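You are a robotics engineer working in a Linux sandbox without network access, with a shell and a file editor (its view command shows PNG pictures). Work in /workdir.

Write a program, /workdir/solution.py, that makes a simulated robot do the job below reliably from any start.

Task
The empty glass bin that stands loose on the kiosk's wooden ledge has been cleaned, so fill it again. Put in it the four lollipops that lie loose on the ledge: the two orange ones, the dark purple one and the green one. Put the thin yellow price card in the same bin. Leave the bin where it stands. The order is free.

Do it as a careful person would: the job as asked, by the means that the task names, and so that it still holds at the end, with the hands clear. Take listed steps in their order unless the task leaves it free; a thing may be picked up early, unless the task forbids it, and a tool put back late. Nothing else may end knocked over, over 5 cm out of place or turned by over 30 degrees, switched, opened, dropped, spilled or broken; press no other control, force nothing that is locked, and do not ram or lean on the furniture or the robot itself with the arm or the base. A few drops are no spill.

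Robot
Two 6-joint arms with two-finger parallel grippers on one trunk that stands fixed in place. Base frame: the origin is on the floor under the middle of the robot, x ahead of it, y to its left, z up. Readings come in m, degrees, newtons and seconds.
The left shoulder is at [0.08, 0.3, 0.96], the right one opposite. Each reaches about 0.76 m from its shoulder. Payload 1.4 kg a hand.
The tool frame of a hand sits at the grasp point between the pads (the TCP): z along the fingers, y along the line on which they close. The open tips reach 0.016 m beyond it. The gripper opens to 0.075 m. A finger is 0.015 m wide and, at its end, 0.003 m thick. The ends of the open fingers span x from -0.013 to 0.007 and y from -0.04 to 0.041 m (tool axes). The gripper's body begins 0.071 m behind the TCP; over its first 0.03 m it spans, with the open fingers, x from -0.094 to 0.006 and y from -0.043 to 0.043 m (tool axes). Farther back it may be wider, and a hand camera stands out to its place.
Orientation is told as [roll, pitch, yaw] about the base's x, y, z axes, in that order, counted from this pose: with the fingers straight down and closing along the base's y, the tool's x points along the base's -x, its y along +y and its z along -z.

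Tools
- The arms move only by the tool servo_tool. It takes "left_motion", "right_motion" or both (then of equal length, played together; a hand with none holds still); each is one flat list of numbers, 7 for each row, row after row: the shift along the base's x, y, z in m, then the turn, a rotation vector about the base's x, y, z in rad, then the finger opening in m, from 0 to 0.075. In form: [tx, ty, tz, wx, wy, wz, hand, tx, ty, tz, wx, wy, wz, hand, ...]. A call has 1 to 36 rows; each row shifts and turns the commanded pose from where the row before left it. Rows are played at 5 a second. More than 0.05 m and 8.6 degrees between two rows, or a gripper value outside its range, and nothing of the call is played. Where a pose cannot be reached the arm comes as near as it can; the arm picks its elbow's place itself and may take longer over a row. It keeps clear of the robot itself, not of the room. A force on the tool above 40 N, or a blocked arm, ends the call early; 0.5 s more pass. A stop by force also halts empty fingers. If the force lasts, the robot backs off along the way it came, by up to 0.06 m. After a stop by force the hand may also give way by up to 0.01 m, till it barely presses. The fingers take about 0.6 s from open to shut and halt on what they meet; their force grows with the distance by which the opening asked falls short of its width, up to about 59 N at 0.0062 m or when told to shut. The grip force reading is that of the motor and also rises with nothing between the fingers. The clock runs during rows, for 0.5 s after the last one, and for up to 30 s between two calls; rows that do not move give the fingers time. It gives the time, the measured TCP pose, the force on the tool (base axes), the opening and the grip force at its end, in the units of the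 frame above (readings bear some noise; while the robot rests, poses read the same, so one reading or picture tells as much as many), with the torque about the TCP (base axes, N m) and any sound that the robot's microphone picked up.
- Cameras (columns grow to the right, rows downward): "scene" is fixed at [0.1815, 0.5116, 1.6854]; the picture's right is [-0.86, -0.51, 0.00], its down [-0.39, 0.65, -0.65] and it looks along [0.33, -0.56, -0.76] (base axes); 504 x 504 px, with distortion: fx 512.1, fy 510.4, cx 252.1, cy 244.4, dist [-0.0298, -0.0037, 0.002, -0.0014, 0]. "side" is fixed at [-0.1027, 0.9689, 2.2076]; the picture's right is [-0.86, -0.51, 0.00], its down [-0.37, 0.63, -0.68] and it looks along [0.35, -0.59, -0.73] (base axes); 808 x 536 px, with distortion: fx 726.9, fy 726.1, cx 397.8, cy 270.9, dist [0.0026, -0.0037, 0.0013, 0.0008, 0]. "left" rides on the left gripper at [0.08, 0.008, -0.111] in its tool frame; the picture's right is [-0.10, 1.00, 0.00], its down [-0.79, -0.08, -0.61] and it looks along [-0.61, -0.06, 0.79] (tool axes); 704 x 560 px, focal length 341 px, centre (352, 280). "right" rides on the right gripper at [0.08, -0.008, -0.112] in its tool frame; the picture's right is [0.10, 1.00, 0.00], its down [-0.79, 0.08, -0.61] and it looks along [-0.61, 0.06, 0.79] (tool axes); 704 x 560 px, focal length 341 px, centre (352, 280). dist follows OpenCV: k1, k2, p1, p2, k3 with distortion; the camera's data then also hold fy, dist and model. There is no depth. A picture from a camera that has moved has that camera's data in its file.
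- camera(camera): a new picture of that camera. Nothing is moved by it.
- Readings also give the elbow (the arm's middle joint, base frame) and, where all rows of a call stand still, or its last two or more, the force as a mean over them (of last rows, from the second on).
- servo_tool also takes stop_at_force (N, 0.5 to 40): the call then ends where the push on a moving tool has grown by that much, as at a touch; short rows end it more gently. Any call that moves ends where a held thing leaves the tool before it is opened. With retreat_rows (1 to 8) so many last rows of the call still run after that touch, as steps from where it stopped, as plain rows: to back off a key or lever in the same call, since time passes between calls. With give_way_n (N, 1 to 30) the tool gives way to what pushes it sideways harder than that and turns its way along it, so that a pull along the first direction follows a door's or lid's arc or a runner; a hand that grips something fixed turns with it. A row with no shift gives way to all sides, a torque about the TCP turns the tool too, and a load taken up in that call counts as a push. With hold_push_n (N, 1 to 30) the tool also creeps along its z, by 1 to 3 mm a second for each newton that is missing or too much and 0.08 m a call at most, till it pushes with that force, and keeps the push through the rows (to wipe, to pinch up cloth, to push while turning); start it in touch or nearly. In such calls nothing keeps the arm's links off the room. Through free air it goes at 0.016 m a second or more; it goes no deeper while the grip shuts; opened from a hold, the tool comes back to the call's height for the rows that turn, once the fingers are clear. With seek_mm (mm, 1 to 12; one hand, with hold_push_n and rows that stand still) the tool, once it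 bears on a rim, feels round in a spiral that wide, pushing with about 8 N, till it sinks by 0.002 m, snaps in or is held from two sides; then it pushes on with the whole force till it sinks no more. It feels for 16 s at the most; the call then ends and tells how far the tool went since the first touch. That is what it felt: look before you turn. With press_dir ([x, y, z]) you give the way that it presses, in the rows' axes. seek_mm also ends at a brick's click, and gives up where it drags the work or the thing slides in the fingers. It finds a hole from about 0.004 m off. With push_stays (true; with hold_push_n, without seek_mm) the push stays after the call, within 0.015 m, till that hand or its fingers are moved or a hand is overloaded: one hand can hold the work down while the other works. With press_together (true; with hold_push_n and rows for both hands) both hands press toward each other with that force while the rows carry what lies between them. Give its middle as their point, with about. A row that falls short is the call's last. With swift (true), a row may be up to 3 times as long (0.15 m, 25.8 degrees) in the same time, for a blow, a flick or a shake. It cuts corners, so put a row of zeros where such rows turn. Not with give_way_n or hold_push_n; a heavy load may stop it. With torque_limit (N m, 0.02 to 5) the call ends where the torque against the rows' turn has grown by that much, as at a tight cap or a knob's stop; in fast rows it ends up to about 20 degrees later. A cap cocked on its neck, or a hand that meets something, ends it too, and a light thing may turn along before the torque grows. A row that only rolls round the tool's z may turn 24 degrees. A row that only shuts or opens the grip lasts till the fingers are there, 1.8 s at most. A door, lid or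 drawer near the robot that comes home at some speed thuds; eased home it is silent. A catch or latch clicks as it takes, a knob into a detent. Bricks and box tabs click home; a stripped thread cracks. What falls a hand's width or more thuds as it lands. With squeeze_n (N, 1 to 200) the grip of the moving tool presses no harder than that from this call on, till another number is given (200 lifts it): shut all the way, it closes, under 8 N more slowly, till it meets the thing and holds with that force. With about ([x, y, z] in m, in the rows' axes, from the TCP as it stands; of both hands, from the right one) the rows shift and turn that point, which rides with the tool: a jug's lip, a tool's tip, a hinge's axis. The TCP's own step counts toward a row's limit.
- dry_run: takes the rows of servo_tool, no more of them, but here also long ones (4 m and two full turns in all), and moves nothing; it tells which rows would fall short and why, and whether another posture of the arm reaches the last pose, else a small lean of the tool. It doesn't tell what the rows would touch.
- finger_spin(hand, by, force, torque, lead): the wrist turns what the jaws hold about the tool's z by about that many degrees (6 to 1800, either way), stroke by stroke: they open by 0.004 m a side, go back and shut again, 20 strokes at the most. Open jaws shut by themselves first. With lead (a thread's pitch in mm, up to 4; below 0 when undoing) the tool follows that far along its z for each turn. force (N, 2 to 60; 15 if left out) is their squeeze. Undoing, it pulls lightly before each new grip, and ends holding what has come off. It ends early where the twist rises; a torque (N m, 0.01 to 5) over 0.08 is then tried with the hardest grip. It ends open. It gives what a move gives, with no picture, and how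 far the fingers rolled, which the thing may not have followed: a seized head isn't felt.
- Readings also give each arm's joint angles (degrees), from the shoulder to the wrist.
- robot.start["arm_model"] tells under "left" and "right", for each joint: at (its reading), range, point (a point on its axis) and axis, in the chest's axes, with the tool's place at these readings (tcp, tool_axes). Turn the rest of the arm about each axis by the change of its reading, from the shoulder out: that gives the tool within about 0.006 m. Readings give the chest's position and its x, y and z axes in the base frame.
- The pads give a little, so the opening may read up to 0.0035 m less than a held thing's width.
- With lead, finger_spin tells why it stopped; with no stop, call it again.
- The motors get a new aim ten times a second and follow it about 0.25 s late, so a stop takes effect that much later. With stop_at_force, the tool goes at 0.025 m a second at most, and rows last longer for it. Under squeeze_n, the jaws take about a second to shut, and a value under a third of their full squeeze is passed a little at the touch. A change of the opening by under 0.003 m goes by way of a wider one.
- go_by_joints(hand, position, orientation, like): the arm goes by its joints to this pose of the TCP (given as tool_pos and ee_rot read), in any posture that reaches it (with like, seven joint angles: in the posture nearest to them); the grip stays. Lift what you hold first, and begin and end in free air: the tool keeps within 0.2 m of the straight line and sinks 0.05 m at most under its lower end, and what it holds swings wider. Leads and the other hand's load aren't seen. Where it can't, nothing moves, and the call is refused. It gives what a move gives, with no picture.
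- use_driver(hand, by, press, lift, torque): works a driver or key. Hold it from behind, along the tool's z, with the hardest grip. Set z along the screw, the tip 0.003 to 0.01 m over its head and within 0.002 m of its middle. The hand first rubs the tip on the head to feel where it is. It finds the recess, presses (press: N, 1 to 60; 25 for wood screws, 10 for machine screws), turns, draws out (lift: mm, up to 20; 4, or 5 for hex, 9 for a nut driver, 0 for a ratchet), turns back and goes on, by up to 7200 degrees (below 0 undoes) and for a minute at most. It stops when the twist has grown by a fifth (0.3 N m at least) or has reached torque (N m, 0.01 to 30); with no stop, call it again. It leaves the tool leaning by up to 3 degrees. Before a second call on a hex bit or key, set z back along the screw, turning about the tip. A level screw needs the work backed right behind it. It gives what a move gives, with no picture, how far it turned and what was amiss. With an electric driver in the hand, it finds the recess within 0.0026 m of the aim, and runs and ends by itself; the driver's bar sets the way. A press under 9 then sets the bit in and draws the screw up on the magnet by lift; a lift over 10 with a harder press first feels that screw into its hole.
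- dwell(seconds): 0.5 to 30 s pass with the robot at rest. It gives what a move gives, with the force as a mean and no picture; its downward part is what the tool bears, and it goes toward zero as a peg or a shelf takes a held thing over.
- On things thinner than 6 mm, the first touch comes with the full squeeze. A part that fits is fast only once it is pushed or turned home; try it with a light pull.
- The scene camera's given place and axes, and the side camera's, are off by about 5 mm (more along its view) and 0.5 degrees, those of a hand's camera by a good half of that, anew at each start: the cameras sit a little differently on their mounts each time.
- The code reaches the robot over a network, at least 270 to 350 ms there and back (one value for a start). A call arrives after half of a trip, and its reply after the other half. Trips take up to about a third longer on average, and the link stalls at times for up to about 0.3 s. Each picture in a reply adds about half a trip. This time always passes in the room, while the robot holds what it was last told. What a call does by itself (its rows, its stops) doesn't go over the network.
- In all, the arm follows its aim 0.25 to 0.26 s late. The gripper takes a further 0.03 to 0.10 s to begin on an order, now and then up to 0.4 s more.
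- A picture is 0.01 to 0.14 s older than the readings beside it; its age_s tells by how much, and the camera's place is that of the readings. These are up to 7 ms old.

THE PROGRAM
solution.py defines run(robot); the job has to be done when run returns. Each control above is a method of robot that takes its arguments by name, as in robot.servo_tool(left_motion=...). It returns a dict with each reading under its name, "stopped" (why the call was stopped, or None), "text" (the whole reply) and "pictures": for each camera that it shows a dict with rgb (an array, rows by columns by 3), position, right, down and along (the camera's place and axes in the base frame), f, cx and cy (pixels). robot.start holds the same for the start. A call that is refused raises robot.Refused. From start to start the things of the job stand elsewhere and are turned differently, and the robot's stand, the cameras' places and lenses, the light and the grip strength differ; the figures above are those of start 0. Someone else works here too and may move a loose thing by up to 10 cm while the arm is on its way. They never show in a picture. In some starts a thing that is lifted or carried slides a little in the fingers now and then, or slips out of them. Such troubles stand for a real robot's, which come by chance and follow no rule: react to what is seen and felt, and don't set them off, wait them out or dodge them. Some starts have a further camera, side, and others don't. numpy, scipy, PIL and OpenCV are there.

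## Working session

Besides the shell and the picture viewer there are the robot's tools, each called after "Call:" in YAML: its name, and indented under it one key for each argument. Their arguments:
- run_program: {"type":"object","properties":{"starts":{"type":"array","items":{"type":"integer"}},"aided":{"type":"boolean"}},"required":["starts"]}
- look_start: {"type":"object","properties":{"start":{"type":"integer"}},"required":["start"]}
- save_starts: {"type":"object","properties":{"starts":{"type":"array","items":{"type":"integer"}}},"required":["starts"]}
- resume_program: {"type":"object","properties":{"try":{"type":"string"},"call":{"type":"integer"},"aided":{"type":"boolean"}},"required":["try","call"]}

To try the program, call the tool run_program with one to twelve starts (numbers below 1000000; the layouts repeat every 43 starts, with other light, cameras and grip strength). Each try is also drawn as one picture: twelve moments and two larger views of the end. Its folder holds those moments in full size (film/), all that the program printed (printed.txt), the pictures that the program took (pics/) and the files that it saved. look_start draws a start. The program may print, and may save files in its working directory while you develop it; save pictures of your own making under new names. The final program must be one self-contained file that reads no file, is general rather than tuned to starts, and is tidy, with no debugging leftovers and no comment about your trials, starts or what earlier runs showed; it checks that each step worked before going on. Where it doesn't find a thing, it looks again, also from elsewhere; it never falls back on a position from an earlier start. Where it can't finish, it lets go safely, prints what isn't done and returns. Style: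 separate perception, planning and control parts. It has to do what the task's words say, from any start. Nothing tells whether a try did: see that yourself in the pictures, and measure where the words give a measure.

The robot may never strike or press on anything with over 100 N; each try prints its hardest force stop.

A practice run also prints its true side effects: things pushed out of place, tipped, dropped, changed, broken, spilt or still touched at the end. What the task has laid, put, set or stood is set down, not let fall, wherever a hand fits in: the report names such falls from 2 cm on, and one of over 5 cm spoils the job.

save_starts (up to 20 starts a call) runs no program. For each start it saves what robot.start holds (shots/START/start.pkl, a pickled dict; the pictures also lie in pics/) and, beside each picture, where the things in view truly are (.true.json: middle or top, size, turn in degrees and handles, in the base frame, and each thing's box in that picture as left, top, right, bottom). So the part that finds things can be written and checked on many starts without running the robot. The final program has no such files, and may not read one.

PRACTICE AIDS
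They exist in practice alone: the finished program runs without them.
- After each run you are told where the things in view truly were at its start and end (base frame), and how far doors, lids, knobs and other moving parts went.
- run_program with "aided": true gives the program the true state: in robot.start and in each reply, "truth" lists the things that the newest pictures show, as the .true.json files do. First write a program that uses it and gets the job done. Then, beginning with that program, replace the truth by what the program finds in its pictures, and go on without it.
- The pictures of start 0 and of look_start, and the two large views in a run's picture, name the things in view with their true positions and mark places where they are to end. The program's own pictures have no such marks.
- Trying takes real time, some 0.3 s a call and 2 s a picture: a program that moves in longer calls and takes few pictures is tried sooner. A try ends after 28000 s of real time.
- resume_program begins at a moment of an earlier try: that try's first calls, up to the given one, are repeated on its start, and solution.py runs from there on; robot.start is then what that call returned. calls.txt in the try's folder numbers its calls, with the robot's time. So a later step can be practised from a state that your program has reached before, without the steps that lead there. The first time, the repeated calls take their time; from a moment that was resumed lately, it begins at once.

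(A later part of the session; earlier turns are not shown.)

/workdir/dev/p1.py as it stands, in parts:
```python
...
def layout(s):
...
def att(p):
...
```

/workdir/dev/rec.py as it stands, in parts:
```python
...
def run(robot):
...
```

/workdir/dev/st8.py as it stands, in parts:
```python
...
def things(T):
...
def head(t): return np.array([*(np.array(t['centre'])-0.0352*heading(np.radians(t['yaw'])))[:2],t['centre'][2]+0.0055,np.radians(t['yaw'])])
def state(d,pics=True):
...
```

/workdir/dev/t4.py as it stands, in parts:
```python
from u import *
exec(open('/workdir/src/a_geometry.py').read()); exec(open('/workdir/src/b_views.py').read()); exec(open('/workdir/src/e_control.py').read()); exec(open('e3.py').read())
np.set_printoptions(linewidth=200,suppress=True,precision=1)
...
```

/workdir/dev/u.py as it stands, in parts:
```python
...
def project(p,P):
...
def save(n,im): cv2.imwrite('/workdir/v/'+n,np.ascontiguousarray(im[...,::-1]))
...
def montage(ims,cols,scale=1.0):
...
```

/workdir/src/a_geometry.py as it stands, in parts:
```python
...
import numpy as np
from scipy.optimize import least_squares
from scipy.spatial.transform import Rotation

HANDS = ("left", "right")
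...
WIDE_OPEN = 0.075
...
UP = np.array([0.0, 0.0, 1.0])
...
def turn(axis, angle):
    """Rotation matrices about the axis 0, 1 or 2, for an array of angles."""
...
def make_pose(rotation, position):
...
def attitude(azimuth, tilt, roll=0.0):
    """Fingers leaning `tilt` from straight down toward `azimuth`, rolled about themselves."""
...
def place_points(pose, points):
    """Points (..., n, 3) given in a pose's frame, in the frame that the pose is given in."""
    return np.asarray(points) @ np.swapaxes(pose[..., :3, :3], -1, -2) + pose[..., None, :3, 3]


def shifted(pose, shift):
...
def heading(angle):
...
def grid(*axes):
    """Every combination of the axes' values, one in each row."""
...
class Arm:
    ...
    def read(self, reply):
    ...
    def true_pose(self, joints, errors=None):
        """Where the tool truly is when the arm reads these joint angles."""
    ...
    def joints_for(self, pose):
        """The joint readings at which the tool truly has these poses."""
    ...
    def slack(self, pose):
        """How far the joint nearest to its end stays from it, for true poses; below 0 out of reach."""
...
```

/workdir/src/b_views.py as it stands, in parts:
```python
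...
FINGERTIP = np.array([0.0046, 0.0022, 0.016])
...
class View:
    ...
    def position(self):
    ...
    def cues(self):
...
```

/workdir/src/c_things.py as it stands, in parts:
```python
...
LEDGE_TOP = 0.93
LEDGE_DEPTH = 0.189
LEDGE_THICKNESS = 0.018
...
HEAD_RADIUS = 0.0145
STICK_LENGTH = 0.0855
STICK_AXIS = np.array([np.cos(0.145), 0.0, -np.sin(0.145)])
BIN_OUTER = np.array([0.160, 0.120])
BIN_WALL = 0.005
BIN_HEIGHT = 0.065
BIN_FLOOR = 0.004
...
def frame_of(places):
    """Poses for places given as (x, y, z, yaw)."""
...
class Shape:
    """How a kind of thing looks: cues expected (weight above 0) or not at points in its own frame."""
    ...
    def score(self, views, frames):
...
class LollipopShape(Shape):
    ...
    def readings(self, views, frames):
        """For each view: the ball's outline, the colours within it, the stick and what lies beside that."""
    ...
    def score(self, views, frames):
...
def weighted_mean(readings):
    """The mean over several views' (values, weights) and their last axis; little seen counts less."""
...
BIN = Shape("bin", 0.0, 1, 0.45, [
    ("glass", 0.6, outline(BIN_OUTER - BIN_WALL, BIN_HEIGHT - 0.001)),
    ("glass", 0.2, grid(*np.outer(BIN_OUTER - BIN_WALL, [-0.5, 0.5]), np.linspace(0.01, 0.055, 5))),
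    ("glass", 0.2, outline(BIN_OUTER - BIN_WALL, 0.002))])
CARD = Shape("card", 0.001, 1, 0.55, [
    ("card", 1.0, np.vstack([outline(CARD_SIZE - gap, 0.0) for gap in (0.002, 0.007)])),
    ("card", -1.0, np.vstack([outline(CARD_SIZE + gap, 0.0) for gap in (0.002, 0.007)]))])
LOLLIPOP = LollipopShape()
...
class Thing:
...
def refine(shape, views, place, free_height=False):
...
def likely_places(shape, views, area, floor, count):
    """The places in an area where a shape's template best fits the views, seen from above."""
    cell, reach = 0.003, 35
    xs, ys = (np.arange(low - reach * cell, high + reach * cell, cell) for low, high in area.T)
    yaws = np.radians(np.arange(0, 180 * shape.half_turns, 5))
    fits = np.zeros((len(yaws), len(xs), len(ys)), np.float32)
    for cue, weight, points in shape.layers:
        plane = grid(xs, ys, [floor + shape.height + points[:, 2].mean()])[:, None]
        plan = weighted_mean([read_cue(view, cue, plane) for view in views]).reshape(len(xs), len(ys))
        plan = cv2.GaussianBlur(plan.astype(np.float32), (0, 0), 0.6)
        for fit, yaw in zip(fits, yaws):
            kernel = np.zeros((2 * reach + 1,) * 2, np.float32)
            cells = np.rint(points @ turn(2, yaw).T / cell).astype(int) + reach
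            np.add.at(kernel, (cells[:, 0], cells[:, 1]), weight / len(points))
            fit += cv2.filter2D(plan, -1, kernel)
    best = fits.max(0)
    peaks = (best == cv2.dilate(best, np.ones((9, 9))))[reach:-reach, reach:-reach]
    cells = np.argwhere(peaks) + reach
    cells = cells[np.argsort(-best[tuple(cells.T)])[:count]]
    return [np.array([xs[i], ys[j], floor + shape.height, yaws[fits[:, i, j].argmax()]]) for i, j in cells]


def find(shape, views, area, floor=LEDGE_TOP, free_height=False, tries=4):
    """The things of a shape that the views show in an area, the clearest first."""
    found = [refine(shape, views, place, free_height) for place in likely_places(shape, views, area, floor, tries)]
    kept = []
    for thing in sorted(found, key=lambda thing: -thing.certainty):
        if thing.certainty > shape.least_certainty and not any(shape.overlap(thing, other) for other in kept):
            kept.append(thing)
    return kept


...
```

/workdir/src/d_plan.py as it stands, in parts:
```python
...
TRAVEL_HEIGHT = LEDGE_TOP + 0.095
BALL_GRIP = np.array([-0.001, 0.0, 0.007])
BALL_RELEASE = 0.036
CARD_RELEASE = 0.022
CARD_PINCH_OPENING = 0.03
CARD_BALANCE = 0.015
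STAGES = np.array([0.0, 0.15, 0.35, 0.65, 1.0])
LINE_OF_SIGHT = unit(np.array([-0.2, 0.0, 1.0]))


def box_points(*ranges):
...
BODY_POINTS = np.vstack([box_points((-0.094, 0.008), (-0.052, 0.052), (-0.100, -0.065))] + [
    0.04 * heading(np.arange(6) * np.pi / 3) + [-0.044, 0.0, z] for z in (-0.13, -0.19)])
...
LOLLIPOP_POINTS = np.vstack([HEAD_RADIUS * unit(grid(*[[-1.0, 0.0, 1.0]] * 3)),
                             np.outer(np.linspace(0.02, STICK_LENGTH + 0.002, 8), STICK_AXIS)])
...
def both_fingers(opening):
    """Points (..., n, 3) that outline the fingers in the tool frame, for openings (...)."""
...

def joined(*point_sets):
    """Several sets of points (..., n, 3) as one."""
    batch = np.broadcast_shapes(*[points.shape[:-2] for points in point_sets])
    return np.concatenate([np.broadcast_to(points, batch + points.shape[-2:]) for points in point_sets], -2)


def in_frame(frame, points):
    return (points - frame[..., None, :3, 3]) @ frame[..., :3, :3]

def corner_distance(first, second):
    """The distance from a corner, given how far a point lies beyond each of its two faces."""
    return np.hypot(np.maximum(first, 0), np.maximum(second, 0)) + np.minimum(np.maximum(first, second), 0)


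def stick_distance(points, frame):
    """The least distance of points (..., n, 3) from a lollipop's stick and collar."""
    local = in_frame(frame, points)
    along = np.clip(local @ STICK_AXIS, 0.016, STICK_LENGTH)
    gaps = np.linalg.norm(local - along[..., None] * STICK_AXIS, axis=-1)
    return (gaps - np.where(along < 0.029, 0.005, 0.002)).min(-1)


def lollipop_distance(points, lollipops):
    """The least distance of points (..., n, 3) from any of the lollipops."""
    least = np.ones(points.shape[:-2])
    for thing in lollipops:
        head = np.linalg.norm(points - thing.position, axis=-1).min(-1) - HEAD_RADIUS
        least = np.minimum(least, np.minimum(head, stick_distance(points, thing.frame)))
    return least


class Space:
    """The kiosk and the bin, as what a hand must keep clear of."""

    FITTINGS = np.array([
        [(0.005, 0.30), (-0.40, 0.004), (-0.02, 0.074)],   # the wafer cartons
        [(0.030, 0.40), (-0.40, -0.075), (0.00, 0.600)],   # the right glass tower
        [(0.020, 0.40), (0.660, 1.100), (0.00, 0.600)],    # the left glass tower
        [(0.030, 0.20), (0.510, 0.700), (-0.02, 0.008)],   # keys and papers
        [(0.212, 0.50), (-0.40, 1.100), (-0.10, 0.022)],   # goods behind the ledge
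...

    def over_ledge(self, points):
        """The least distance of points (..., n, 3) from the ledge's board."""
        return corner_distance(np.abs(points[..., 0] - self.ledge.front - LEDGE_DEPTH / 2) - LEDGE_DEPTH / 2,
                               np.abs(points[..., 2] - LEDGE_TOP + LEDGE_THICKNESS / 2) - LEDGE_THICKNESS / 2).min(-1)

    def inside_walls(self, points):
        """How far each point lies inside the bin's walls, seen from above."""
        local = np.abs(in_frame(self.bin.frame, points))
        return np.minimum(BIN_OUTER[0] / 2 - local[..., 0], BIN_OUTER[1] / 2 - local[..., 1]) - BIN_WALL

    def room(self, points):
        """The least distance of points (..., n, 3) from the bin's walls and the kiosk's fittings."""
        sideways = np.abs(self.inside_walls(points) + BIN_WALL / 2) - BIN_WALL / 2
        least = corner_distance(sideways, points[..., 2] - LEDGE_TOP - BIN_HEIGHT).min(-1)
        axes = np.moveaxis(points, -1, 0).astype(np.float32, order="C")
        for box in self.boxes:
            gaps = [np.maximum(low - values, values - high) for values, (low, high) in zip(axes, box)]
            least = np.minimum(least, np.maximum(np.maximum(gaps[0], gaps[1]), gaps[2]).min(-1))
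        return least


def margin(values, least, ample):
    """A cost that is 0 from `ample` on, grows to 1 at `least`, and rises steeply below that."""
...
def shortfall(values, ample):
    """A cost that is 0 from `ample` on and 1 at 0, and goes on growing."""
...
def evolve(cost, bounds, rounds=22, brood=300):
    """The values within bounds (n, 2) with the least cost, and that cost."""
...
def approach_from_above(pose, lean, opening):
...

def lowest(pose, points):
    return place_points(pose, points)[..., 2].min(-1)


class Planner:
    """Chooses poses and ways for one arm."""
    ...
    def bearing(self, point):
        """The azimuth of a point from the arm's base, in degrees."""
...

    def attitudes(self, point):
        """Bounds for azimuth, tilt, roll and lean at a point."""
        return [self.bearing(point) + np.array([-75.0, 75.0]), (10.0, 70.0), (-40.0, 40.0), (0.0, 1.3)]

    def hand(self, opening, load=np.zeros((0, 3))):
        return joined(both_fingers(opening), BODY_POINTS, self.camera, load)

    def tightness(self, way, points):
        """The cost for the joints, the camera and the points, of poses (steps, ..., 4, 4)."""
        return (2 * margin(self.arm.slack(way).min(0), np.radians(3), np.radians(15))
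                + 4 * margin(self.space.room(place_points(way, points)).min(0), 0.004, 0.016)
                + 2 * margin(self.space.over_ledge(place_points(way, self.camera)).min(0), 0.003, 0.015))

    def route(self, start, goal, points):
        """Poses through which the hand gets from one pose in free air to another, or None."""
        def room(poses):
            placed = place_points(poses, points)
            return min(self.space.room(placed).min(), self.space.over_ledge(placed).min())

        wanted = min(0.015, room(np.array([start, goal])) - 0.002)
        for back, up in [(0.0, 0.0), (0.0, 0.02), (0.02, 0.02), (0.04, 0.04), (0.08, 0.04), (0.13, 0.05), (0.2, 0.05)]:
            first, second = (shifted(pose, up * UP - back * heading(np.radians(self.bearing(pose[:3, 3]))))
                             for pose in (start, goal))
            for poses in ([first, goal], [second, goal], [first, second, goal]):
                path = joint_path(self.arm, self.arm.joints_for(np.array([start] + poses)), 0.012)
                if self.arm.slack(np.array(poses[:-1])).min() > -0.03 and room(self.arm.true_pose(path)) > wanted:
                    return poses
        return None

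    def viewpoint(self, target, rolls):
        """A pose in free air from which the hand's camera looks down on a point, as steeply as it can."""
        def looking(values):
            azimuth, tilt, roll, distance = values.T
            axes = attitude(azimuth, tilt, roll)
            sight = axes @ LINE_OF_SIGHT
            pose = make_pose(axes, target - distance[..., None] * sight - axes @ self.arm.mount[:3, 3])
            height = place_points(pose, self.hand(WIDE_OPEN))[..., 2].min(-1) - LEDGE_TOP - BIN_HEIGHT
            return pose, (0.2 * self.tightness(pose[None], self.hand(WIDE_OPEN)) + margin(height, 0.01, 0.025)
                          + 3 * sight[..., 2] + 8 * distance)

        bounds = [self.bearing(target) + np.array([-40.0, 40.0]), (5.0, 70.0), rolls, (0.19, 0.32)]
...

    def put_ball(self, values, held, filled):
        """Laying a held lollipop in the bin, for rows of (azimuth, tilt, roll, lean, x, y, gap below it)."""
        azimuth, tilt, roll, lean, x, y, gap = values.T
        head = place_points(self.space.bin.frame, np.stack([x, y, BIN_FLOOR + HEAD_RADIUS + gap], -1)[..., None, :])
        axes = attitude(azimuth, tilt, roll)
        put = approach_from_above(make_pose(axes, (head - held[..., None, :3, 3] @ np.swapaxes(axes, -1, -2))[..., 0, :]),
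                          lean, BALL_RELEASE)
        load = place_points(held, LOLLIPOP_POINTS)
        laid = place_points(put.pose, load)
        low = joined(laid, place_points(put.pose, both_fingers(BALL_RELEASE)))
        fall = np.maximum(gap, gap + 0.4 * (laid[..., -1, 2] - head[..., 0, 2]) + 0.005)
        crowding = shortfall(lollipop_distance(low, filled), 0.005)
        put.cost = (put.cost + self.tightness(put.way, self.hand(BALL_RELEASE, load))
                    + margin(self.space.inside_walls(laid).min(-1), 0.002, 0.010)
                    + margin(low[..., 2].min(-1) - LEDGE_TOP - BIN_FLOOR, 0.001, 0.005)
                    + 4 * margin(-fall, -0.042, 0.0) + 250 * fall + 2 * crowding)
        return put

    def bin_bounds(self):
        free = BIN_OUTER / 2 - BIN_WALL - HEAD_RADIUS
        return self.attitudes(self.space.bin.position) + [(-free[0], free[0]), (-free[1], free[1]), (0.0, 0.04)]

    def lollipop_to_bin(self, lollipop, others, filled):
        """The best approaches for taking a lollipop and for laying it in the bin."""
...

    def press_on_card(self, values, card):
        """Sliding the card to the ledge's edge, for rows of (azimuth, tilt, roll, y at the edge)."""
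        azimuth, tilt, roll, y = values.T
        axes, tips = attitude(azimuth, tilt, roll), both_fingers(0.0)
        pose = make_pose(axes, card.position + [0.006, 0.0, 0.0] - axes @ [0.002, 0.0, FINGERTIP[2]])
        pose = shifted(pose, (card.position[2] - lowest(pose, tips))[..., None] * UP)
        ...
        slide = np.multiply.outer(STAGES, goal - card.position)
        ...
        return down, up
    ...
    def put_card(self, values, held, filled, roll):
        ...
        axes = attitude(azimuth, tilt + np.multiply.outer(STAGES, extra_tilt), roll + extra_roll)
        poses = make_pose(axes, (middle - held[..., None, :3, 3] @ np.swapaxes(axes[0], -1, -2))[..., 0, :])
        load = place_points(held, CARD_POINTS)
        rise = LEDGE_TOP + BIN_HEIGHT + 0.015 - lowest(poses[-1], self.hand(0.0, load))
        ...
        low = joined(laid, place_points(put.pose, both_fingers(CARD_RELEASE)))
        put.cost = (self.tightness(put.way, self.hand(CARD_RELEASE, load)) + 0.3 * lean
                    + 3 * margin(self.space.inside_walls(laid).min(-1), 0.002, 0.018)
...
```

```bash
cd /workdir/dev; cat u.py | head -60; cat > g1.py <<'E'
exec(open('st8.py').read())
st,log,notes,arms,sp,V=state('008_start1'); S=V[16:28]
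T=things(st['truth']); f=find(LOLLIPOP,S,sp.ledge.area,tries=14); H=[head(t) for t in T['lol']]
off=np.median([min([t.place-h for h in H],key=lambda d:np.linalg.norm(d[:2]))[:2] for t in f],0); print(off)
print([p.round(3) for p in likely_places(LOLLIPOP,S,sp.ledge.area,LEDGE_TOP,14)])
ims=[]
for h in H:
    h[:2]+=off; h[2]=0.9445; t=refine(LOLLIPOP,S,h); print(h,t.place,t.certainty,[round(float(weighted_mean(x)),2) for x in zip(*LOLLIPOP.readings(S,t.frame))],Shape.score(LOLLIPOP,S,t.frame))
    if h[0]>0.65:
        for v in S[:6]:
            p=v.project(t.position+0.035*heading(t.place[3]))[0].astype(int); pad=lambda im:cv2.copyMakeBorder(im,300,300,300,300,0)[p[1]+200:p[1]+400,p[0]+200:p[0]+400]
            ims+=[pad(v.rgb)]+[pad(np.dstack([(v.cues[c]*255).astype(np.uint8)]*3)) for c in ('stick','wrapper')]
save('m.png',montage(ims,6,1.2))
E
OMP_NUM_THREADS=1 python g1.py
```

```text
import pickle,json,cv2,numpy as np
def load(s): return pickle.load(open(f'/workdir/shots/{s}/start.pkl','rb'))
def truth(s):
    T={}
    for c in ['scene','side','left','right']:
        try: t=json.load(open(f'/workdir/shots/{s}/pics/000_{c}.true.json'))['things']
        except: continue
        for x in t:
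            T[(x['name'],tuple(x.get('centre',x.get('top'))))]=x
    return list(T.values())
def project(p,P):
    P=np.asarray(P,float)
    d=P-np.asarray(p['position'])
    z=d@np.asarray(p['along']); x=d@np.asarray(p['right'])/z; y=d@np.asarray(p['down'])/z
    if p.get('dist') is not None:
        k1,k2,p1,p2,k3=p['dist']; r2=x*x+y*y
        k=1+k1*r2+k2*r2*r2+k3*r2**3
        x,y=x*k+2*p1*x*y+p2*(r2+2*x*x), y*k+p1*(r2+2*y*y)+2*p2*x*y
    return np.stack([p['cx']+p['f']*x,p['cy']+p.get('fy',p['f'])*y],-1)
def top(p,z=0.93,x0=0.42,x1=0.82,y0=-0.42,y1=0.42,res=0.001):
    X,Y=np.meshgrid(np.arange(x1,x0,-res),np.arange(y1,y0,-res),indexing='ij')
    uv=project(p,np.stack([X,Y,np.full_like(X,z)],-1)).astype(np.float32)
    return cv2.remap(p['rgb'],uv[...,0],uv[...,1],cv2.INTER_CUBIC)
def save(n,im): cv2.imwrite('/workdir/v/'+n,np.ascontiguousarray(im[...,::-1]))
def box_edges(c,sx,sy,z0,z1,yaw):
    a=np.radians(yaw); R=np.array([[np.cos(a),-np.sin(a)],[np.sin(a),np.cos(a)]])
    q=np.array([[1,1],[-1,1],[-1,-1],[1,-1]])*[sx/2,sy/2]@R.T+np.array(c[:2])
    lo=np.c_[q,np.full(4,z0)]; hi=np.c_[q,np.full(4,z1)]
    return [(lo[i],lo[(i+1)%4]) for i in range(4)]+[(hi[i],hi[(i+1)%4]) for i in range(4)]+[(lo[i],hi[i]) for i in range(4)]
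def draw_edges(im,p,E,col,k=1,off=(0,0)):
    for a,b in E:
        P=np.linspace(a,b,12)
        if ((P-p['position'])@p['along']).min()<0.01: continue
        uv=(project(p,P)-off+0.5)*k-0.5
        cv2.polylines(im,[(uv*16).astype(np.int32)],False,col,1,cv2.LINE_AA,4)
def runlog(d): return pickle.load(open(f'/workdir/runs/{d}/log.pkl','rb'))
import glob,os
def src(*names):
    g={}
    for f in sorted(glob.glob('/workdir/src/*.py')):
        if not names or os.path.basename(f)[0] in names: exec(compile(open(f).read(),f,'exec'),sys.modules['__main__'].__dict__)
import sys
def rec(d):
    """start, log, notes with pictures put back"""
    st,log,notes=pickle.load(open(f'/workdir/runs/{d}/rec.pkl','rb'))
    files=sorted(glob.glob(f'/workdir/runs/{d}/pics/*.png'),key=lambda f:int(os.path.basename(f).split('_')[0]))
    pics=[(c,p) for n,kw,r in log for c,p in r['pictures'].items()]
    for (c,p),f in zip(pics,files[len(files)-len(pics):]):
        assert f.endswith(c+'.png'),(f,c)
        p['rgb']=cv2.imread(f)[...,::-1].copy(); p['file']=f
    return st,log,notes
def montage(ims,cols,scale=1.0):
    ims=[cv2.resize(i,None,fx=scale,fy=scale,interpolation=cv2.INTER_AREA) if scale!=1 else i for i in ims]
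    h=max(i.shape[0] for i in ims); w=max(i.shape[1] for i in ims)
    out=np.zeros((h*((len(ims)+cols-1)//cols),w*cols,3),np.uint8)
    for k,i in enumerate(ims): out[k//cols*h:k//cols*h+i.shape[0],k%cols*w:k%cols*w+i.shape[1]]=i
    return out
[-0.    -0.001]
[array([ 0.63 , -0.119,  0.944,  4.451]), array([0.549, 0.205, 0.944, 5.934]), array([0.534, 0.166, 0.944, 5.76 ]), array([0.657, 0.172, 0.944, 2.88 ]), array([0.681, 0.076, 0.944, 1.658]), array([ 0.597, -0.227,  0.944,  1.222]), array([0.63 , 0.109, 0.944, 2.618]), array([0.582, 0.331, 0.944, 5.585]), array([0.531, 0.304, 0.944, 0.   ]), array([ 0.687, -0.209,  0.944,  1.571]), array([0.669, 0.121, 0.944, 1.658]), array([ 0.57 , -0.212,  0.944,  0.785]), array([ 0.687, -0.092,  0.944,  4.712]), array([0.594, 0.124, 0.944, 2.443])]
[ 0.534  0.164  0.945 -0.524] [ 0.534  0.165  0.945 -0.524] 0.918019654869419 [0.95, 0.93, 0.99, 0.0] 0.8987488321813372
[ 0.55   0.199  0.945 -0.262] [ 0.549  0.2    0.945 -0.268] 0.9272850126066932 [0.97, 0.91, 0.99, 0.0] 0.894512594388476
[ 0.629 -0.123  0.945 -1.815] [ 0.629 -0.123  0.945 -1.846] 0.7647364316505468 [0.76, 0.88, 0.97, 0.01] 0.8955027282127738
[ 0.669  0.177  0.945 -1.396] [ 0.668  0.18   0.945 -1.409] 0.742738733159847 [0.91, 0.87, 0.74, 0.0] 0.6756486426822647
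```

View /workdir/v/m.png

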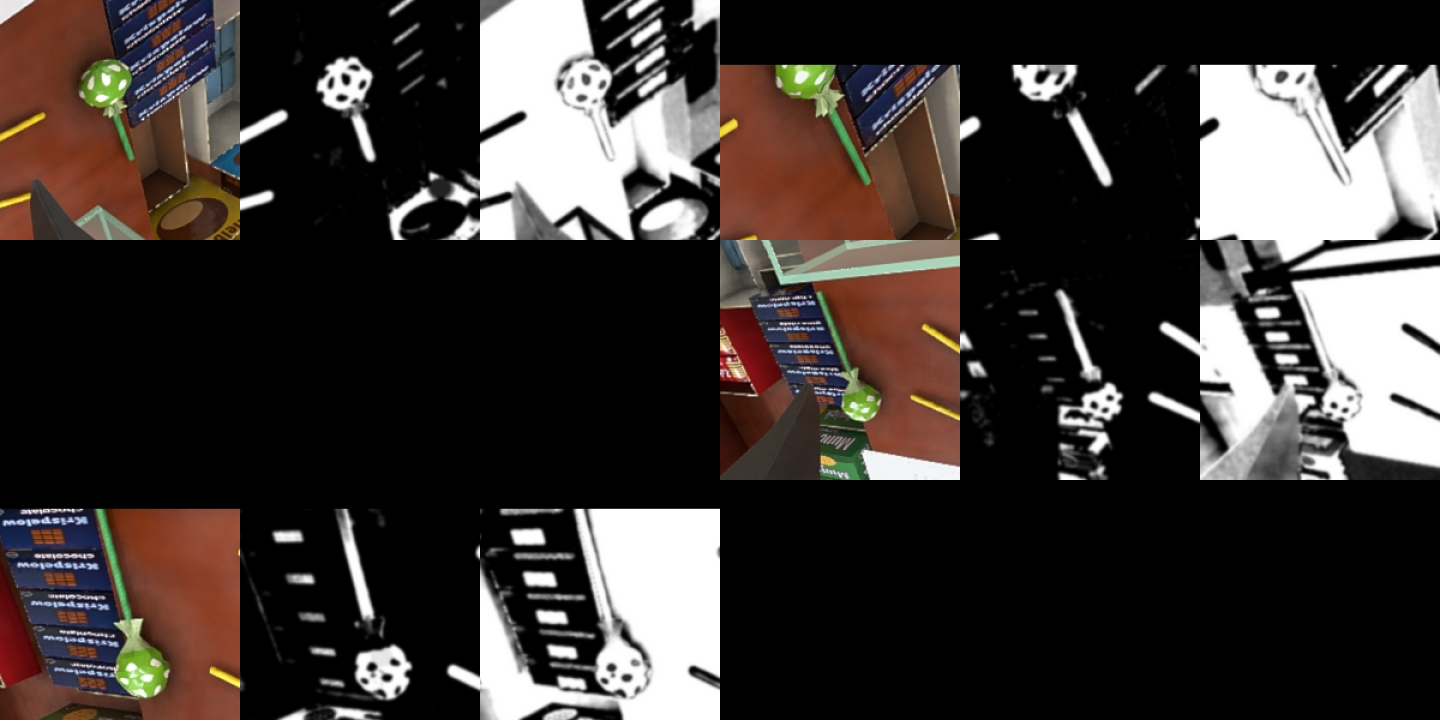

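```bash
cd /workdir; python - <<'E'
p='src/c_things.py'; s=open(p).read()
old=s[s.index("    best = fits.max(0)\n"):s.index("def find(shape")]
new='''    peaks = fits == maximum_filter(fits, (9, 7, 7), mode="wrap")
    cells = np.argwhere(peaks[:, reach:-reach, reach:-reach]) + [0, reach, reach]
    turned, i, j = cells[np.argsort(-fits[tuple(cells.T)])[:4 * count]].T
    places = np.column_stack([xs[i], ys[j], np.full(len(i), floor + shape.height), yaws[turned]])
    nearby = grid(*[[0.0, -0.003, 0.003]] * 2, [0.0], [0.0, -0.05, 0.05])
    scores = shape.score(views, frame_of(places[:, None] + nearby)).max(1)
    return places[np.argsort(-scores)[:count]]


'''
s=s.replace(old,new); open(p,'w').write(s)
p='src/a_geometry.py'; s=open(p).read()
s=s.replace("from scipy.optimize import least_squares\n","from scipy.ndimage import maximum_filter\n"); open(p,'w').write(s)
E
cd dev; cat > g2.py <<'E'
exec(open('st8.py').read())
for s in sys.argv[1:]:
    try: st,log,notes,arms,sp,V=state(s)
    except Exception as e: print(s,repr(e)); continue
    S=V[16:28]; t0=time.time()
    T=things(st['truth']); LOLLIPOP.least_certainty=0.25; f=find(LOLLIPOP,S,sp.ledge.area,tries=16); H=[head(t) for t in T['lol']]
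    off=np.median([min([t.place-h for h in H],key=lambda d:np.linalg.norm(d[:2]))[:2] for t in f[:4]],0)
    def tag(t):
        d=min([t.place-h for h in H],key=lambda d:np.linalg.norm(d[:2])); e=(d[:2]-off)*1e3
        return '%.2f(%d,%d,%d)'%(t.certainty,*e.round(),round((np.degrees(d[3])+180)%360-180)) if np.linalg.norm(e)<10 else 'F%.2f%s'%(t.certainty,t.place[:2])
    print(s,len(S),(off*1e3).round(),*map(tag,f),'%.0fs'%(time.time()-t0),'bin',['%.2f'%t.certainty for t in find(BIN,S,sp.ledge.area)],'card',['%.2f'%t.certainty for t in find(CARD,S,sp.ledge.area)],flush=True)
E
(OMP_NUM_THREADS=1 python g2.py 008_start{1,2,4,5,6,8} > /tmp/o1 & OMP_NUM_THREADS=1 python g2.py 008_start{9,10,12,22,28,37} >/tmp/o2; wait; cat /tmp/o1 /tmp/o2)
```

```text
008_start1 12 [-0. -1.] 0.93(1,-1,0) 0.92(-1,1,0) 0.76(1,-1,-2) 0.75(-3,1,0) 10s bin ['0.61'] card ['0.76']
008_start2 6 [-16.  -5.] 0.92(1,-1,0) 0.92(0,0,1) 0.85(0,1,1) 0.75(0,0,1) 6s bin ['0.67'] card []
008_start4 12 [-11.   2.] 0.94(1,0,0) 0.94(0,-1,1) 0.85(-1,4,1) 0.80(0,0,0) 9s bin ['0.70'] card ['0.76']
008_start5 12 [-9.  8.] 0.87(0,-1,0) 0.84(0,0,0) 0.73(0,0,0) 0.72(0,1,1) 9s bin ['0.72'] card ['0.75']
008_start6 12 [ 1. -5.] 0.87(0,0,0) 0.80(0,0,0) 0.77(0,-1,0) 0.66(0,0,0) F0.34[ 0.532 -0.25 ] 9s bin ['0.65'] card ['0.75']
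008_start8 12 [-6.  3.] 0.77(0,0,-1) 0.75(0,0,1) 0.74(0,-1,1) 0.69(1,3,-1) 9s bin ['0.48'] card ['0.72']
008_start9 12 [2. 6.] 0.93(0,0,0) 0.89(0,0,-1) 0.74(0,-2,-2) 0.70(0,1,-1) 10s bin ['0.59'] card ['0.78']
008_start10 12 [-9.  1.] 0.90(0,-1,0) 0.88(-2,1,1) 0.79(0,-1,0) 0.63(0,1,-1) 10s bin ['0.63'] card ['0.77']
008_start12 6 [10. -0.] 0.94(0,0,0) 0.94(1,-1,0) 0.85(0,0,-1) F0.28[ 0.601 -0.006] F0.25[ 0.754 -0.001] 5s bin ['0.60'] card []
008_start22 6 [ 2. -1.] 0.86(0,-1,0) 0.85(-1,-1,0) 0.83(0,1,-1) F0.48[0.747 0.266] F0.32[ 0.751 -0.062] F0.29[ 0.744 -0.164] F0.29[0.745 0.019] 6s bin ['0.66'] card []
008_start28 12 [-2. -3.] 0.84(1,0,0) 0.82(0,0,0) 0.75(-1,0,1) 0.66(0,0,-1) 9s bin ['0.64'] card ['0.69']
008_start37 12 [-5.  1.] 0.88(1,-1,0) 0.85(0,-1,0) 0.79(0,1,-1) 0.78(-2,1,-1) 9s bin ['0.66'] card ['0.76']
```

```bash
cd /workdir; cp -r src /tmp/src_old; python - <<'E'
p='src/d_plan.py'; s=open(p).read()
def rep(a,b,cnt=1):
    global s
    assert s.count(a)>=1,a
    s=s.replace(a,b)
def between(a,b,new):
    global s
    i=s.index(a); j=s.index(b,i); s=s[:i]+new+s[j:]
rep("BALL_GRIP = np.array([-0.001, 0.0, 0.007])","BALL_GRIP = np.array([-0.001, 0.0, 0.005])")
rep("CARD_BALANCE = 0.015\n","CARD_BALANCE = 0.015\nCARD_PRESS_BEHIND = 0.018\nHOPELESS = 150.0\nNOTHING = np.zeros((0, 3))\n")
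between("def stick_distance","def lollipop_distance",'''def stick_radius(along):
    """A lollipop's thickness along its stick: the wrapper's collar comes first."""
    return np.where(along < 0.029, 0.005, 0.002)


def stick_distance(points, frame):
    """The least distance of points (..., n, 3) from a lollipop's stick."""
    local = in_frame(frame, points)
    along = np.clip(local @ STICK_AXIS, 0.016, STICK_LENGTH)
    return (np.linalg.norm(local - along[..., None] * STICK_AXIS, axis=-1) - stick_radius(along)).min(-1)


def stick_from_fingers(pose, frame, narrowest, widest):
    """The least distance of a lollipop's stick from what the fingers sweep between two openings."""
    along = np.linspace(0.017, STICK_LENGTH, 24)
    x, y, z = np.moveaxis(in_frame(pose, place_points(frame, np.outer(along, STICK_AXIS))), -1, 0)
    behind_tip = FINGERTIP[2] - z
    beside = np.maximum(np.maximum(-behind_tip, x - 0.007), -0.68 * (x + 0.005) - 0.74 * behind_tip)
    across = np.maximum(narrowest[..., None] / 2 - np.abs(y), np.abs(y) - widest[..., None] / 2 - 0.003 - behind_tip / 3)
    return (corner_distance(beside, across) - stick_radius(along)).min(-1)


''')
between("    def over_ledge","    def inside_walls",'''    def over_ledge(self, points, clutter=0.0):
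        """The least distance of points (..., n, 3) from the ledge's board and a layer of clutter on it."""
        return corner_distance(np.abs(points[..., 0] - self.ledge.front - LEDGE_DEPTH / 2) - LEDGE_DEPTH / 2,
                               np.maximum(points[..., 2] - LEDGE_TOP - clutter,
                                          LEDGE_TOP - LEDGE_THICKNESS - points[..., 2])).min(-1)

''')
between("    def attitudes","    def put_ball",'''    def attitudes(self, point):
        """Bounds for azimuth, tilt, roll and lean at a point."""
        return [self.bearing(point) + np.array([-80.0, 80.0]), (10.0, 75.0), (-60.0, 60.0), (0.0, 1.3)]

    def hand(self, opening, load=NOTHING):
        return joined(both_fingers(opening), BODY_POINTS, self.camera, load)

    def tightness(self, way, points):
        """The cost for the joints, the camera and the points, of poses (steps, ..., 4, 4)."""
        return (2 * margin(self.arm.slack(way).min(0), np.radians(3), np.radians(15))
                + 4 * margin(self.space.room(place_points(way, points)).min(0), 0.004, 0.016)
                + 2 * margin(self.space.over_ledge(place_points(way, self.camera)).min(0), 0.003, 0.015))

    def overhang(self, poses, load):
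        """The cost of holding a load where it would miss the ledge if it slipped."""
        if not load.size:
            return 0.0
        middle = place_points(poses, load.mean(-2, keepdims=True))
        return 1.5 * shortfall(middle[..., 0, 0] - self.space.ledge.front, 0.025)

    def crowding(self, poses, opening, load):
        """The cost of poses (..., 4, 4) that should be well away from everything."""
        points = place_points(poses, self.hand(opening, load))
        room = np.minimum(self.space.room(points), self.space.over_ledge(points, 2 * HEAD_RADIUS))
        return margin(room, 0.008, 0.022) + self.overhang(poses, load)

    def route(self, start, goal, opening, load):
        """Poses through which the hand gets from one pose in free air to another."""
        first, last = self.arm.joints_for(np.array([start, goal]))
        limits = self.arm.limits + np.radians([3.0, -3.0])

        def corners(values):
            """Two bends, each given as a share of the way and a shift."""
            bends = np.moveaxis(values.reshape(-1, 2, 4), 1, 0)
            poses = shifted(self.arm.true_pose(first + bends[..., :1] * (last - first)), bends[..., 1:])
            return np.array(np.broadcast_arrays(first, *np.clip(self.arm.joints_for(poses), *limits.T), last))

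        def cost(values):
            bends = corners(values)
            poses = self.arm.true_pose(np.concatenate(np.linspace(bends[:-1], bends[1:], 11, axis=1)))
            steps = np.linalg.norm(np.diff(place_points(poses, self.camera[:1])[..., 0, :], axis=0), axis=-1)
            steps = np.maximum(steps, np.linalg.norm(np.diff(poses[..., :3, 3], axis=0), axis=-1))
            costs = self.crowding(poses, opening, load)
            return costs.max(0) + (steps * (4 + 10 * (costs[1:] + costs[:-1]))).sum(0)

        direct = self.crowding(self.arm.true_pose(np.linspace(first, last, 40)), opening, load)
        if direct.max() <= max(direct[0], direct[-1], 0.2):
            return goal
        shifts = [(-0.18, 0.05), (-0.08, 0.08), (-0.02, 0.08)]
        best = evolve(cost, [(0.0, 0.5), *shifts, (0.5, 1.0), *shifts], rounds=10, brood=48)[0]
        return self.arm.true_pose(corners(best)[1:, 0])

    def viewpoint(self, target, rolls, load):
        """A pose in free air from which the hand's camera looks down on a point, as steeply as it can."""
        def looking(values):
            azimuth, tilt, roll, distance = values.T
            axes = attitude(azimuth, tilt, roll)
            sight = axes @ LINE_OF_SIGHT
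            pose = make_pose(axes, target - distance[..., None] * sight - axes @ self.arm.mount[:3, 3])
            height = lowest(pose, self.hand(WIDE_OPEN, load)) - LEDGE_TOP - BIN_HEIGHT
            return pose, (0.4 * margin(self.arm.slack(pose), np.radians(3), np.radians(15)) + margin(height, 0.01, 0.025)
                          + self.crowding(pose, WIDE_OPEN, load) + 3 * sight[..., 2] + 8 * distance)

        bounds = [self.bearing(target) + np.array([-40.0, 40.0]), (5.0, 85.0), rolls, (0.19, 0.36)]
        return looking(evolve(lambda values: looking(values)[1], bounds, rounds=10, brood=100)[0])[0]

    def take_ball(self, values, lollipop, others):
        """Taking a lollipop by its head, for rows of (azimuth, tilt, roll, lean, opening)."""
        azimuth, tilt, roll, lean, opening = values.T
        axes = attitude(azimuth, tilt, roll)
        pose = make_pose(axes, lollipop.position - axes @ BALL_GRIP)
        lift = np.maximum(LEDGE_TOP + 0.0015 - lowest(pose, both_fingers(opening)), 0.0)
        take = approach_from_above(shifted(pose, lift[..., None] * UP), lean, opening)
        descent = stick_from_fingers(take.way[:3], lollipop.frame, opening, opening).min(0)
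        closing = stick_from_fingers(take.pose, lollipop.frame, np.asarray(2 * HEAD_RADIUS), opening)
        neighbours = lollipop_distance(place_points(take.way[:3], self.hand(opening)), others).min(0)
        take.cost = (take.cost + self.tightness(take.way, self.hand(opening)) + tilt / 60
                     + self.overhang(take.clear, BALL_GRIP[None]) + 3 * margin(-lift, -0.005, 0.0)
                     + 3 * margin(descent, 0.001, 0.006) + 5 * margin(closing, -0.004, 0.003)
                     + 1.5 * margin(opening, 0.037, 0.052) + 1.5 * shortfall(neighbours, 0.004))
        return take

''')
between("    def put_ball","    def bin_bounds",'''    def put_ball(self, values, held, filled):
        """Laying a held lollipop in the bin, for rows of (azimuth, tilt, roll, lean, x, y, gap below it)."""
        azimuth, tilt, roll, lean, x, y, gap = values.T
        head = place_points(self.space.bin.frame, np.stack([x, y, BIN_FLOOR + HEAD_RADIUS + gap], -1)[..., None, :])
        put = approach_from_above(holding_at(attitude(azimuth, tilt, roll), held, head), lean, BALL_RELEASE)
        load = place_points(held, LOLLIPOP_POINTS)
        laid = place_points(put.pose, load)
        low = joined(laid, place_points(put.pose, both_fingers(BALL_RELEASE)))
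        fall = np.maximum(gap, gap + 0.4 * (laid[..., -1, 2] - head[..., 0, 2]) + 0.005)
        landing = head - np.asarray(gap)[..., None, None] * UP
        put.cost = (put.cost + self.tightness(put.way, self.hand(BALL_RELEASE, load)) + self.overhang(put.clear, load)
                    + margin(self.space.inside_walls(laid).min(-1), 0.002, 0.010)
                    + 2 * shortfall(self.space.inside_walls(laid[..., -1, :][..., None, :])[..., 0], 0.022)
                    + margin(low[..., 2].min(-1) - LEDGE_TOP - BIN_FLOOR, 0.001, 0.005)
                    + 4 * margin(-fall, -0.042, 0.0) + 250 * fall
                    + shortfall(lollipop_distance(low, filled), 0.005)
                    + 2 * shortfall(lollipop_distance(landing, filled), HEAD_RADIUS))
        return put

''')
rep('''def lowest(pose, points):''','''def holding_at(axes, held, middle):
    """The pose with these axes that brings the middle of a held thing to a point (..., 1, 3)."""
    return make_pose(axes, (middle - held[..., None, :3, 3] @ np.swapaxes(axes, -1, -2))[..., 0, :])


def lowest(pose, points):''')
rep('''        poses = make_pose(axes, (middle - held[..., None, :3, 3] @ np.swapaxes(axes[0], -1, -2))[..., 0, :])
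''','''        poses = make_pose(axes, holding_at(axes[0], held, middle)[..., :3, 3])
''')
rep('''    def press_on_card(''','''    def lollipop_into_bin(self, held, filled):
        """The best approach for laying a held lollipop in the bin."""
        return self.put_ball(evolve(lambda values: self.put_ball(values, held, filled).cost, self.bin_bounds())[0], held, filled)

    def press_on_card(''')
rep("card.position + [0.006, 0.0, 0.0] - axes","card.position + [CARD_PRESS_BEHIND, 0.0, 0.0] - axes")
rep("self.hand(CARD_RELEASE, load)) + 0.3 * lean","self.hand(CARD_RELEASE, load)) + self.overhang(put.clear, load) + 0.3 * lean")
open(p,'w').write(s)
E
cd dev; cat > p5.py <<'E'
exec(open('p1.py').read().split("if __name__")[0])
for s in map(int,sys.argv[1:]):
    arms,ledge,b,L,card=layout(s); sp=Space(ledge,b); filled=[]; out=''; t0=time.time()
    while L:
        l=min(L,key=lambda l:l.position[0]); L.remove(l)
        R={h:Planner(arms[h],sp).lollipop_to_bin(l,L,filled) for h in HANDS}; h=min(R,key=lambda h:R[h][0].cost+R[h][1].cost); r=R[h]
        o=R['left' if h=='right' else 'right']
        f=r[1].pose@np.linalg.inv(r[0].pose)@l.frame; filled.append(Thing(LOLLIPOP,np.r_[f[:2,3],0.9485,np.arctan2(f[1,0],f[0,0])],1))
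        cl=stick_from_fingers(r[0].pose,l.frame,np.asarray(0.029),r[0].opening)
        out+=f' | {h[0]} {att(r[0].pose)} {r[0].cost:.0f} c{cl*1e3:.0f}>{att(r[1].pose)} {r[1].cost:.0f} d{(f[2,3]-0.9485)*1e3:.0f} ({o[0].cost+o[1].cost:.0f})'
    print(s,out,'%.0fs'%(time.time()-t0),flush=True)
E
(OMP_NUM_THREADS=1 python p5.py 0 1 8 9 12 17 18 21 > /tmp/o1 & OMP_NUM_THREADS=1 python p5.py 22 25 26 28 34 6 16 24 >/tmp/o2; wait; cat /tmp/o1 /tmp/o2)
```

```text
0  | l -61/32/11 2 c0>-21/39/-14 6 d17 (11) | r 20/63/8 2 c1>16/44/3 8 d22 (12) | l -42/47/6 2 c7>-5/46/0 12 d21 (125) | r 40/50/-7 4 c0>79/58/-9 7 d20 (115) 59s
1  | l -60/30/9 2 c1>-15/36/-15 5 d14 (12) | l 2/44/6 1 c7>-8/36/-6 10 d23 (11) | r 25/44/-10 3 c1>68/57/-14 6 d15 (23) | l -41/49/11 4 c1>7/47/11 10 d22 (225) 55s
8  | l -19/59/-4 4 c7>-20/48/-1 8 d22 (17) | l -37/51/-2 1 c5>-44/46/-18 11 d22 (16) | l 26/61/1 4 c8>-31/49/-4 12 d22 (158) | r -27/54/12 7 c-2>15/50/23 12 d31 (167) 53s
9  | l -57/36/13 3 c1>-33/38/-13 4 d15 (14) | l -37/26/8 1 c3>-23/37/-24 8 d6 (10) | l -22/36/4 1 c4>-13/36/-1 7 d6 (87) | r 18/52/-15 10 c-1>62/52/-12 12 d33 (107) 56s
12  | l -19/46/-2 3 c7>-13/40/-6 7 d21 (24) | l 15/54/2 1 c2>3/45/13 9 d21 (124) | l 5/74/12 3 c3>-3/50/-25 9 d12 (14) | l -16/55/16 8 c1>-74/59/15 13 d36 (353) 55s
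17  | l -53/30/15 2 c2>-21/37/-8 3 d9 (12) | l -14/52/9 2 c10>5/45/1 8 d15 (11) | l -24/45/1 1 c4>-8/40/-3 10 d10 (82) | r 16/37/-12 3 c1>66/55/-4 10 d24 (19) 60s
18  | l -53/34/14 2 c2>-7/40/-7 4 d10 (13) | l -44/35/-5 1 c4>-34/35/-29 9 d20 (12) | l -43/46/8 2 c3>2/38/-1 10 d18 (141) | r 18/49/-16 4 c1>68/52/-12 9 d27 (94) 62s
21  | l -56/32/16 3 c1>-20/41/-8 4 d11 (14) | l 14/59/-8 2 c2>12/51/7 9 d23 (11) | r 27/43/-19 5 c3>58/59/-12 8 d22 (65) | l -21/36/1 1 c5>-18/38/-9 10 d17 (83) 62s
22  | l 9/66/-10 5 c-0>-17/47/-8 9 d25 (25) | l 10/64/-8 1 c3>-49/56/9 13 d31 (167) | r 18/75/5 4 c5>70/59/-48 38 d11 (47) | l -4/47/-6 5 c-2>-10/47/-7 16 d30 (258) 59s
25  | r 5/67/12 6 c1>8/47/5 7 d21 (14) | l -36/43/6 1 c4>-28/48/-18 10 d24 (14) | l -4/59/9 2 c10>-26/48/-9 12 d26 (106) | r 2/51/5 1 c9>6/56/23 5 d12 (137) 54s
26  | l -54/38/12 3 c2>-2/41/0 5 d12 (30) | l -29/40/4 1 c6>-30/37/-24 9 d19 (125) | r 44/57/5 1 c2>32/54/17 12 d32 (14) | l -28/52/13 6 c0>11/47/10 12 d29 (340) 56s
28  | r 7/70/11 5 c1>6/51/3 8 d20 (19) | r 7/74/14 2 c5>2/50/2 11 d27 (15) | r 43/52/-4 24 c-3>11/62/11 17 d37 (196) | l 4/60/-3 1 c6>-10/73/10 38 d6 (118) 55s
34  | r 5/73/11 5 c1>0/51/5 8 d25 (15) | r 16/68/10 2 c2>10/46/11 12 d29 (14) | r 38/50/-8 8 c-0>70/65/-15 14 d34 (191) | l -6/58/-8 2 c10>-28/58/-10 13 d30 (116) 52s
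6  | l -5/53/-4 1 c7>-7/44/-8 7 d18 (11) | l -58/34/10 2 c1>-21/41/-19 11 d28 (16) | r 14/75/9 1 c3>21/55/9 11 d28 (13) | l -8/45/-7 2 c10>-5/43/-5 11 d28 (108) 56s
16  | l -53/30/16 2 c2>-23/40/-17 5 d16 (14) | l 10/53/-4 1 c3>3/44/-5 9 d20 (11) | r -37/49/10 4 c-1>29/45/21 11 d28 (21) | l 12/66/17 6 c10>-2/48/2 11 d28 (168) 61s
24  | l -55/26/12 2 c1>-13/33/-8 3 d4 (10) | r 14/55/7 1 c3>51/42/6 8 d18 (10) | l 0/34/-5 1 c10>-15/32/-14 9 d22 (14) | r 65/49/6 3 c5>7/46/-1 6 d14 (68) 63s
```

```bash
cd /workdir/dev; cat > p6.py <<'E'
exec(open('p1.py').read().split("if __name__")[0])
import cProfile,pstats
arms,ledge,b,L,card=layout(0); sp=Space(ledge,b); l=L.pop(1)
cProfile.run("Planner(arms['left'],sp).lollipop_to_bin(l,L,[Thing(LOLLIPOP,np.r_[b.position[:2],0.9485,0],1)])",'/tmp/prof')
pstats.Stats('/tmp/prof').sort_stats('tottime').print_stats(12)
E
OMP_NUM_THREADS=1 python p6.py | cut -c1-150
```

```text
Tue Dec 22 02:24:19 2026    /tmp/prof

         35468 function calls (35466 primitive calls) in 7.595 seconds

   Ordered by: internal time
   List reduced from 181 to 12 due to restriction <12>

   ncalls  tottime  percall  cumtime  percall filename:lineno(function)
       48    1.336    0.028    3.031    0.063 /workdir/src/d_plan.py:114(room)
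      336    1.103    0.003    1.107    0.003 /workdir/src/a_geometry.py:54(place_points)
     1513    1.049    0.001    1.049    0.001 {method 'reduce' of 'numpy.ufunc' objects}
      264    0.878    0.003    0.878    0.003 /workdir/src/d_plan.py:47(in_frame)
      144    0.684    0.005    0.684    0.005 /workdir/src/d_plan.py:51(corner_distance)
      120    0.659    0.005    1.691    0.014 /workdir/src/d_plan.py:61(stick_distance)
       96    0.346    0.004    0.826    0.009 /workdir/src/d_plan.py:109(inside_walls)
       72    0.267    0.004    2.590    0.036 /workdir/src/d_plan.py:78(lollipop_distance)
      173    0.193    0.001    0.193    0.001 {method 'astype' of 'numpy.ndarray' objects}
      120    0.091    0.001    0.095    0.001 /workdir/src/d_plan.py:35(both_fingers)
       48    0.053    0.001    0.175    0.004 /workdir/src/d_plan.py:103(over_ledge)
```

```bash
cd /workdir; python - <<'E'
p='src/a_geometry.py'; s=open(p).read()
s=s.replace('''    return np.asarray(points) @ np.swapaxes(pose[..., :3, :3], -1, -2) + pose[..., None, :3, 3]
''','''    pose = pose.astype(points.dtype)
    placed = pose[..., :3, :3] @ np.swapaxes(points, -1, -2)
    placed += pose[..., :3, 3:]
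    return np.swapaxes(placed, -1, -2)


def in_frame(frame, points):
    """The reverse of `place_points`."""
    return place_points(np.linalg.inv(frame), points)
''')
open(p,'w').write(s)
p='src/d_plan.py'; s=open(p).read()
def between(a,b,new):
    global s
    i=s.index(a); j=s.index(b,i); s=s[:i]+new+s[j:]
between("def joined","def corner_distance",'''def joined(*point_sets):
    """Several sets of points (..., n, 3) as one, in single precision for speed."""
    batch = np.broadcast_shapes(*[points.shape[:-2] for points in point_sets])
    return np.concatenate([np.broadcast_to(points, batch + points.shape[-2:]) for points in point_sets], -2, dtype="f")


''')
s=s.replace("    return np.hypot(np.maximum(first, 0), np.maximum(second, 0)) + np.minimum(np.maximum(first, second), 0)",
"    return np.sqrt(np.maximum(first, 0) ** 2 + np.maximum(second, 0) ** 2) + np.minimum(np.maximum(first, second), 0)")
between("def stick_radius","def stick_from_fingers",'''def stick_radius(along):
    """A lollipop's thickness along its stick: the wrapper's collar comes first."""
    return np.where(along < 0.029, 0.005, 0.002)


''')
between("def lollipop_distance","class Space",'''def lollipop_distance(points, lollipops):
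    """The least distance of points (..., n, 3) from any of the lollipops."""
    least = np.ones(points.shape[:-2])
    for thing in lollipops:
        x, y, z = np.moveaxis(in_frame(thing.frame @ make_pose(turn(1, STICK_SLOPE), [0, 0, 0]), points), -1, 0)
        aside = y ** 2 + z ** 2
        head = np.sqrt((x ** 2 + aside).min(-1)) - HEAD_RADIUS
        stick = np.sqrt(((x - np.clip(x, 0.0, STICK_LENGTH)) ** 2 + aside).min(-1)) - 0.003
        least = np.minimum(least, np.minimum(head, stick))
    return least


''')
s=s.replace('''        return np.minimum(BIN_OUTER[0] / 2 - local[..., 0], BIN_OUTER[1] / 2 - local[..., 1]) - BIN_WALL''','''        half_length, half_width = (BIN_OUTER / 2 - BIN_WALL).tolist()
        return np.minimum(half_length - local[..., 0], half_width - local[..., 1])''')
s=s.replace('''        axes = np.moveaxis(points, -1, 0).astype(np.float32, order="C")
''','''        axes = np.ascontiguousarray(np.moveaxis(points, -1, 0))
''')
s=s.replace("points[..., 0] - self.ledge.front - LEDGE_DEPTH / 2)","points[..., 0] - float(self.ledge.front + LEDGE_DEPTH / 2))")
open(p,'w').write(s)
p='src/c_things.py'; s=open(p).read()
s=s.replace("STICK_AXIS = np.array([np.cos(0.145), 0.0, -np.sin(0.145)])","STICK_SLOPE = 0.145\nSTICK_AXIS = turn(1, STICK_SLOPE)[:, 0]")
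open(p,'w').write(s)
E
grep -n "place_points(" src/[bc]*.py; cd dev; OMP_NUM_THREADS=1 python p6.py | cut -c1-150
```

```text
src/b_views.py:40:            corners = self.project(place_points(self.tool, part))[0]
src/c_things.py:93:            spots = place_points(frames, points)
src/c_things.py:118:        middle, stick = frames[..., None, :3, 3], place_points(frames, self.STICK)
src/c_things.py:139:        sticks = place_points(one.frame, self.STICK)[:, None] - place_points(other.frame, self.STICK)
src/c_things.py:258:            points = place_points(frames, grid([behind], np.linspace(-0.24, 0.24, 33), [height]))
Tue Dec 22 02:25:38 2026    /tmp/prof

         48020 function calls (48018 primitive calls) in 3.935 seconds

   Ordered by: internal time
   List reduced from 182 to 12 due to restriction <12>

   ncalls  tottime  percall  cumtime  percall filename:lineno(function)
       48    1.326    0.028    2.053    0.043 /workdir/src/d_plan.py:107(room)
      600    0.804    0.001    0.829    0.001 /workdir/src/a_geometry.py:54(place_points)
     1273    0.220    0.000    0.220    0.000 {method 'reduce' of 'numpy.ufunc' objects}
      144    0.220    0.002    0.220    0.002 /workdir/src/d_plan.py:47(corner_distance)
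       96    0.192    0.002    0.383    0.004 /workdir/src/d_plan.py:101(inside_walls)
       72    0.170    0.002    0.435    0.006 /workdir/src/d_plan.py:67(lollipop_distance)
      120    0.108    0.001    0.112    0.001 /workdir/src/d_plan.py:35(both_fingers)
       48    0.071    0.001    0.140    0.003 /workdir/src/d_plan.py:95(over_ledge)
       48    0.071    0.001    0.071    0.001 {built-in method numpy.ascontiguousarray}
       48    0.066    0.001    0.086    0.002 /workdir/src/a_geometry.py:171(joints)
      816    0.066    0.000    0.072    0.000 /workdir/src/a_geometry.py:29(turn)
```

```bash
cd /workdir/dev; cat > g3.py <<'E'
exec(open('st8.py').read())
import json
st,log,notes,arms,sp,V=state('008_start28')
ims=[]; last=st
for n,kw,r in log:
    if n!='camera': last=r
    for c,p in r['pictures'].items():
        if c=='scene':
            a=arms['right']; T=a.true_pose(a.read(last)); P=Planner(a,sp); pts=place_points(T,P.hand(last['right_opening']))+[0.002,0.003,0]
            uv=project(p,pts); c0=uv.mean(0).astype(int); k=4
            im=cv2.resize(p['rgb'][c0[1]-90:c0[1]+90,c0[0]-90:c0[0]+90],None,fx=k,fy=k,interpolation=cv2.INTER_CUBIC)
            for q in (uv-c0+90+0.5)*k: cv2.circle(im,tuple(q.astype(int)),2,(0,255,0),-1)
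            ims.append(im)
save('m.png',montage(ims,2))
E
OMP_NUM_THREADS=1 python g3.py
```

```text
(no output)
```

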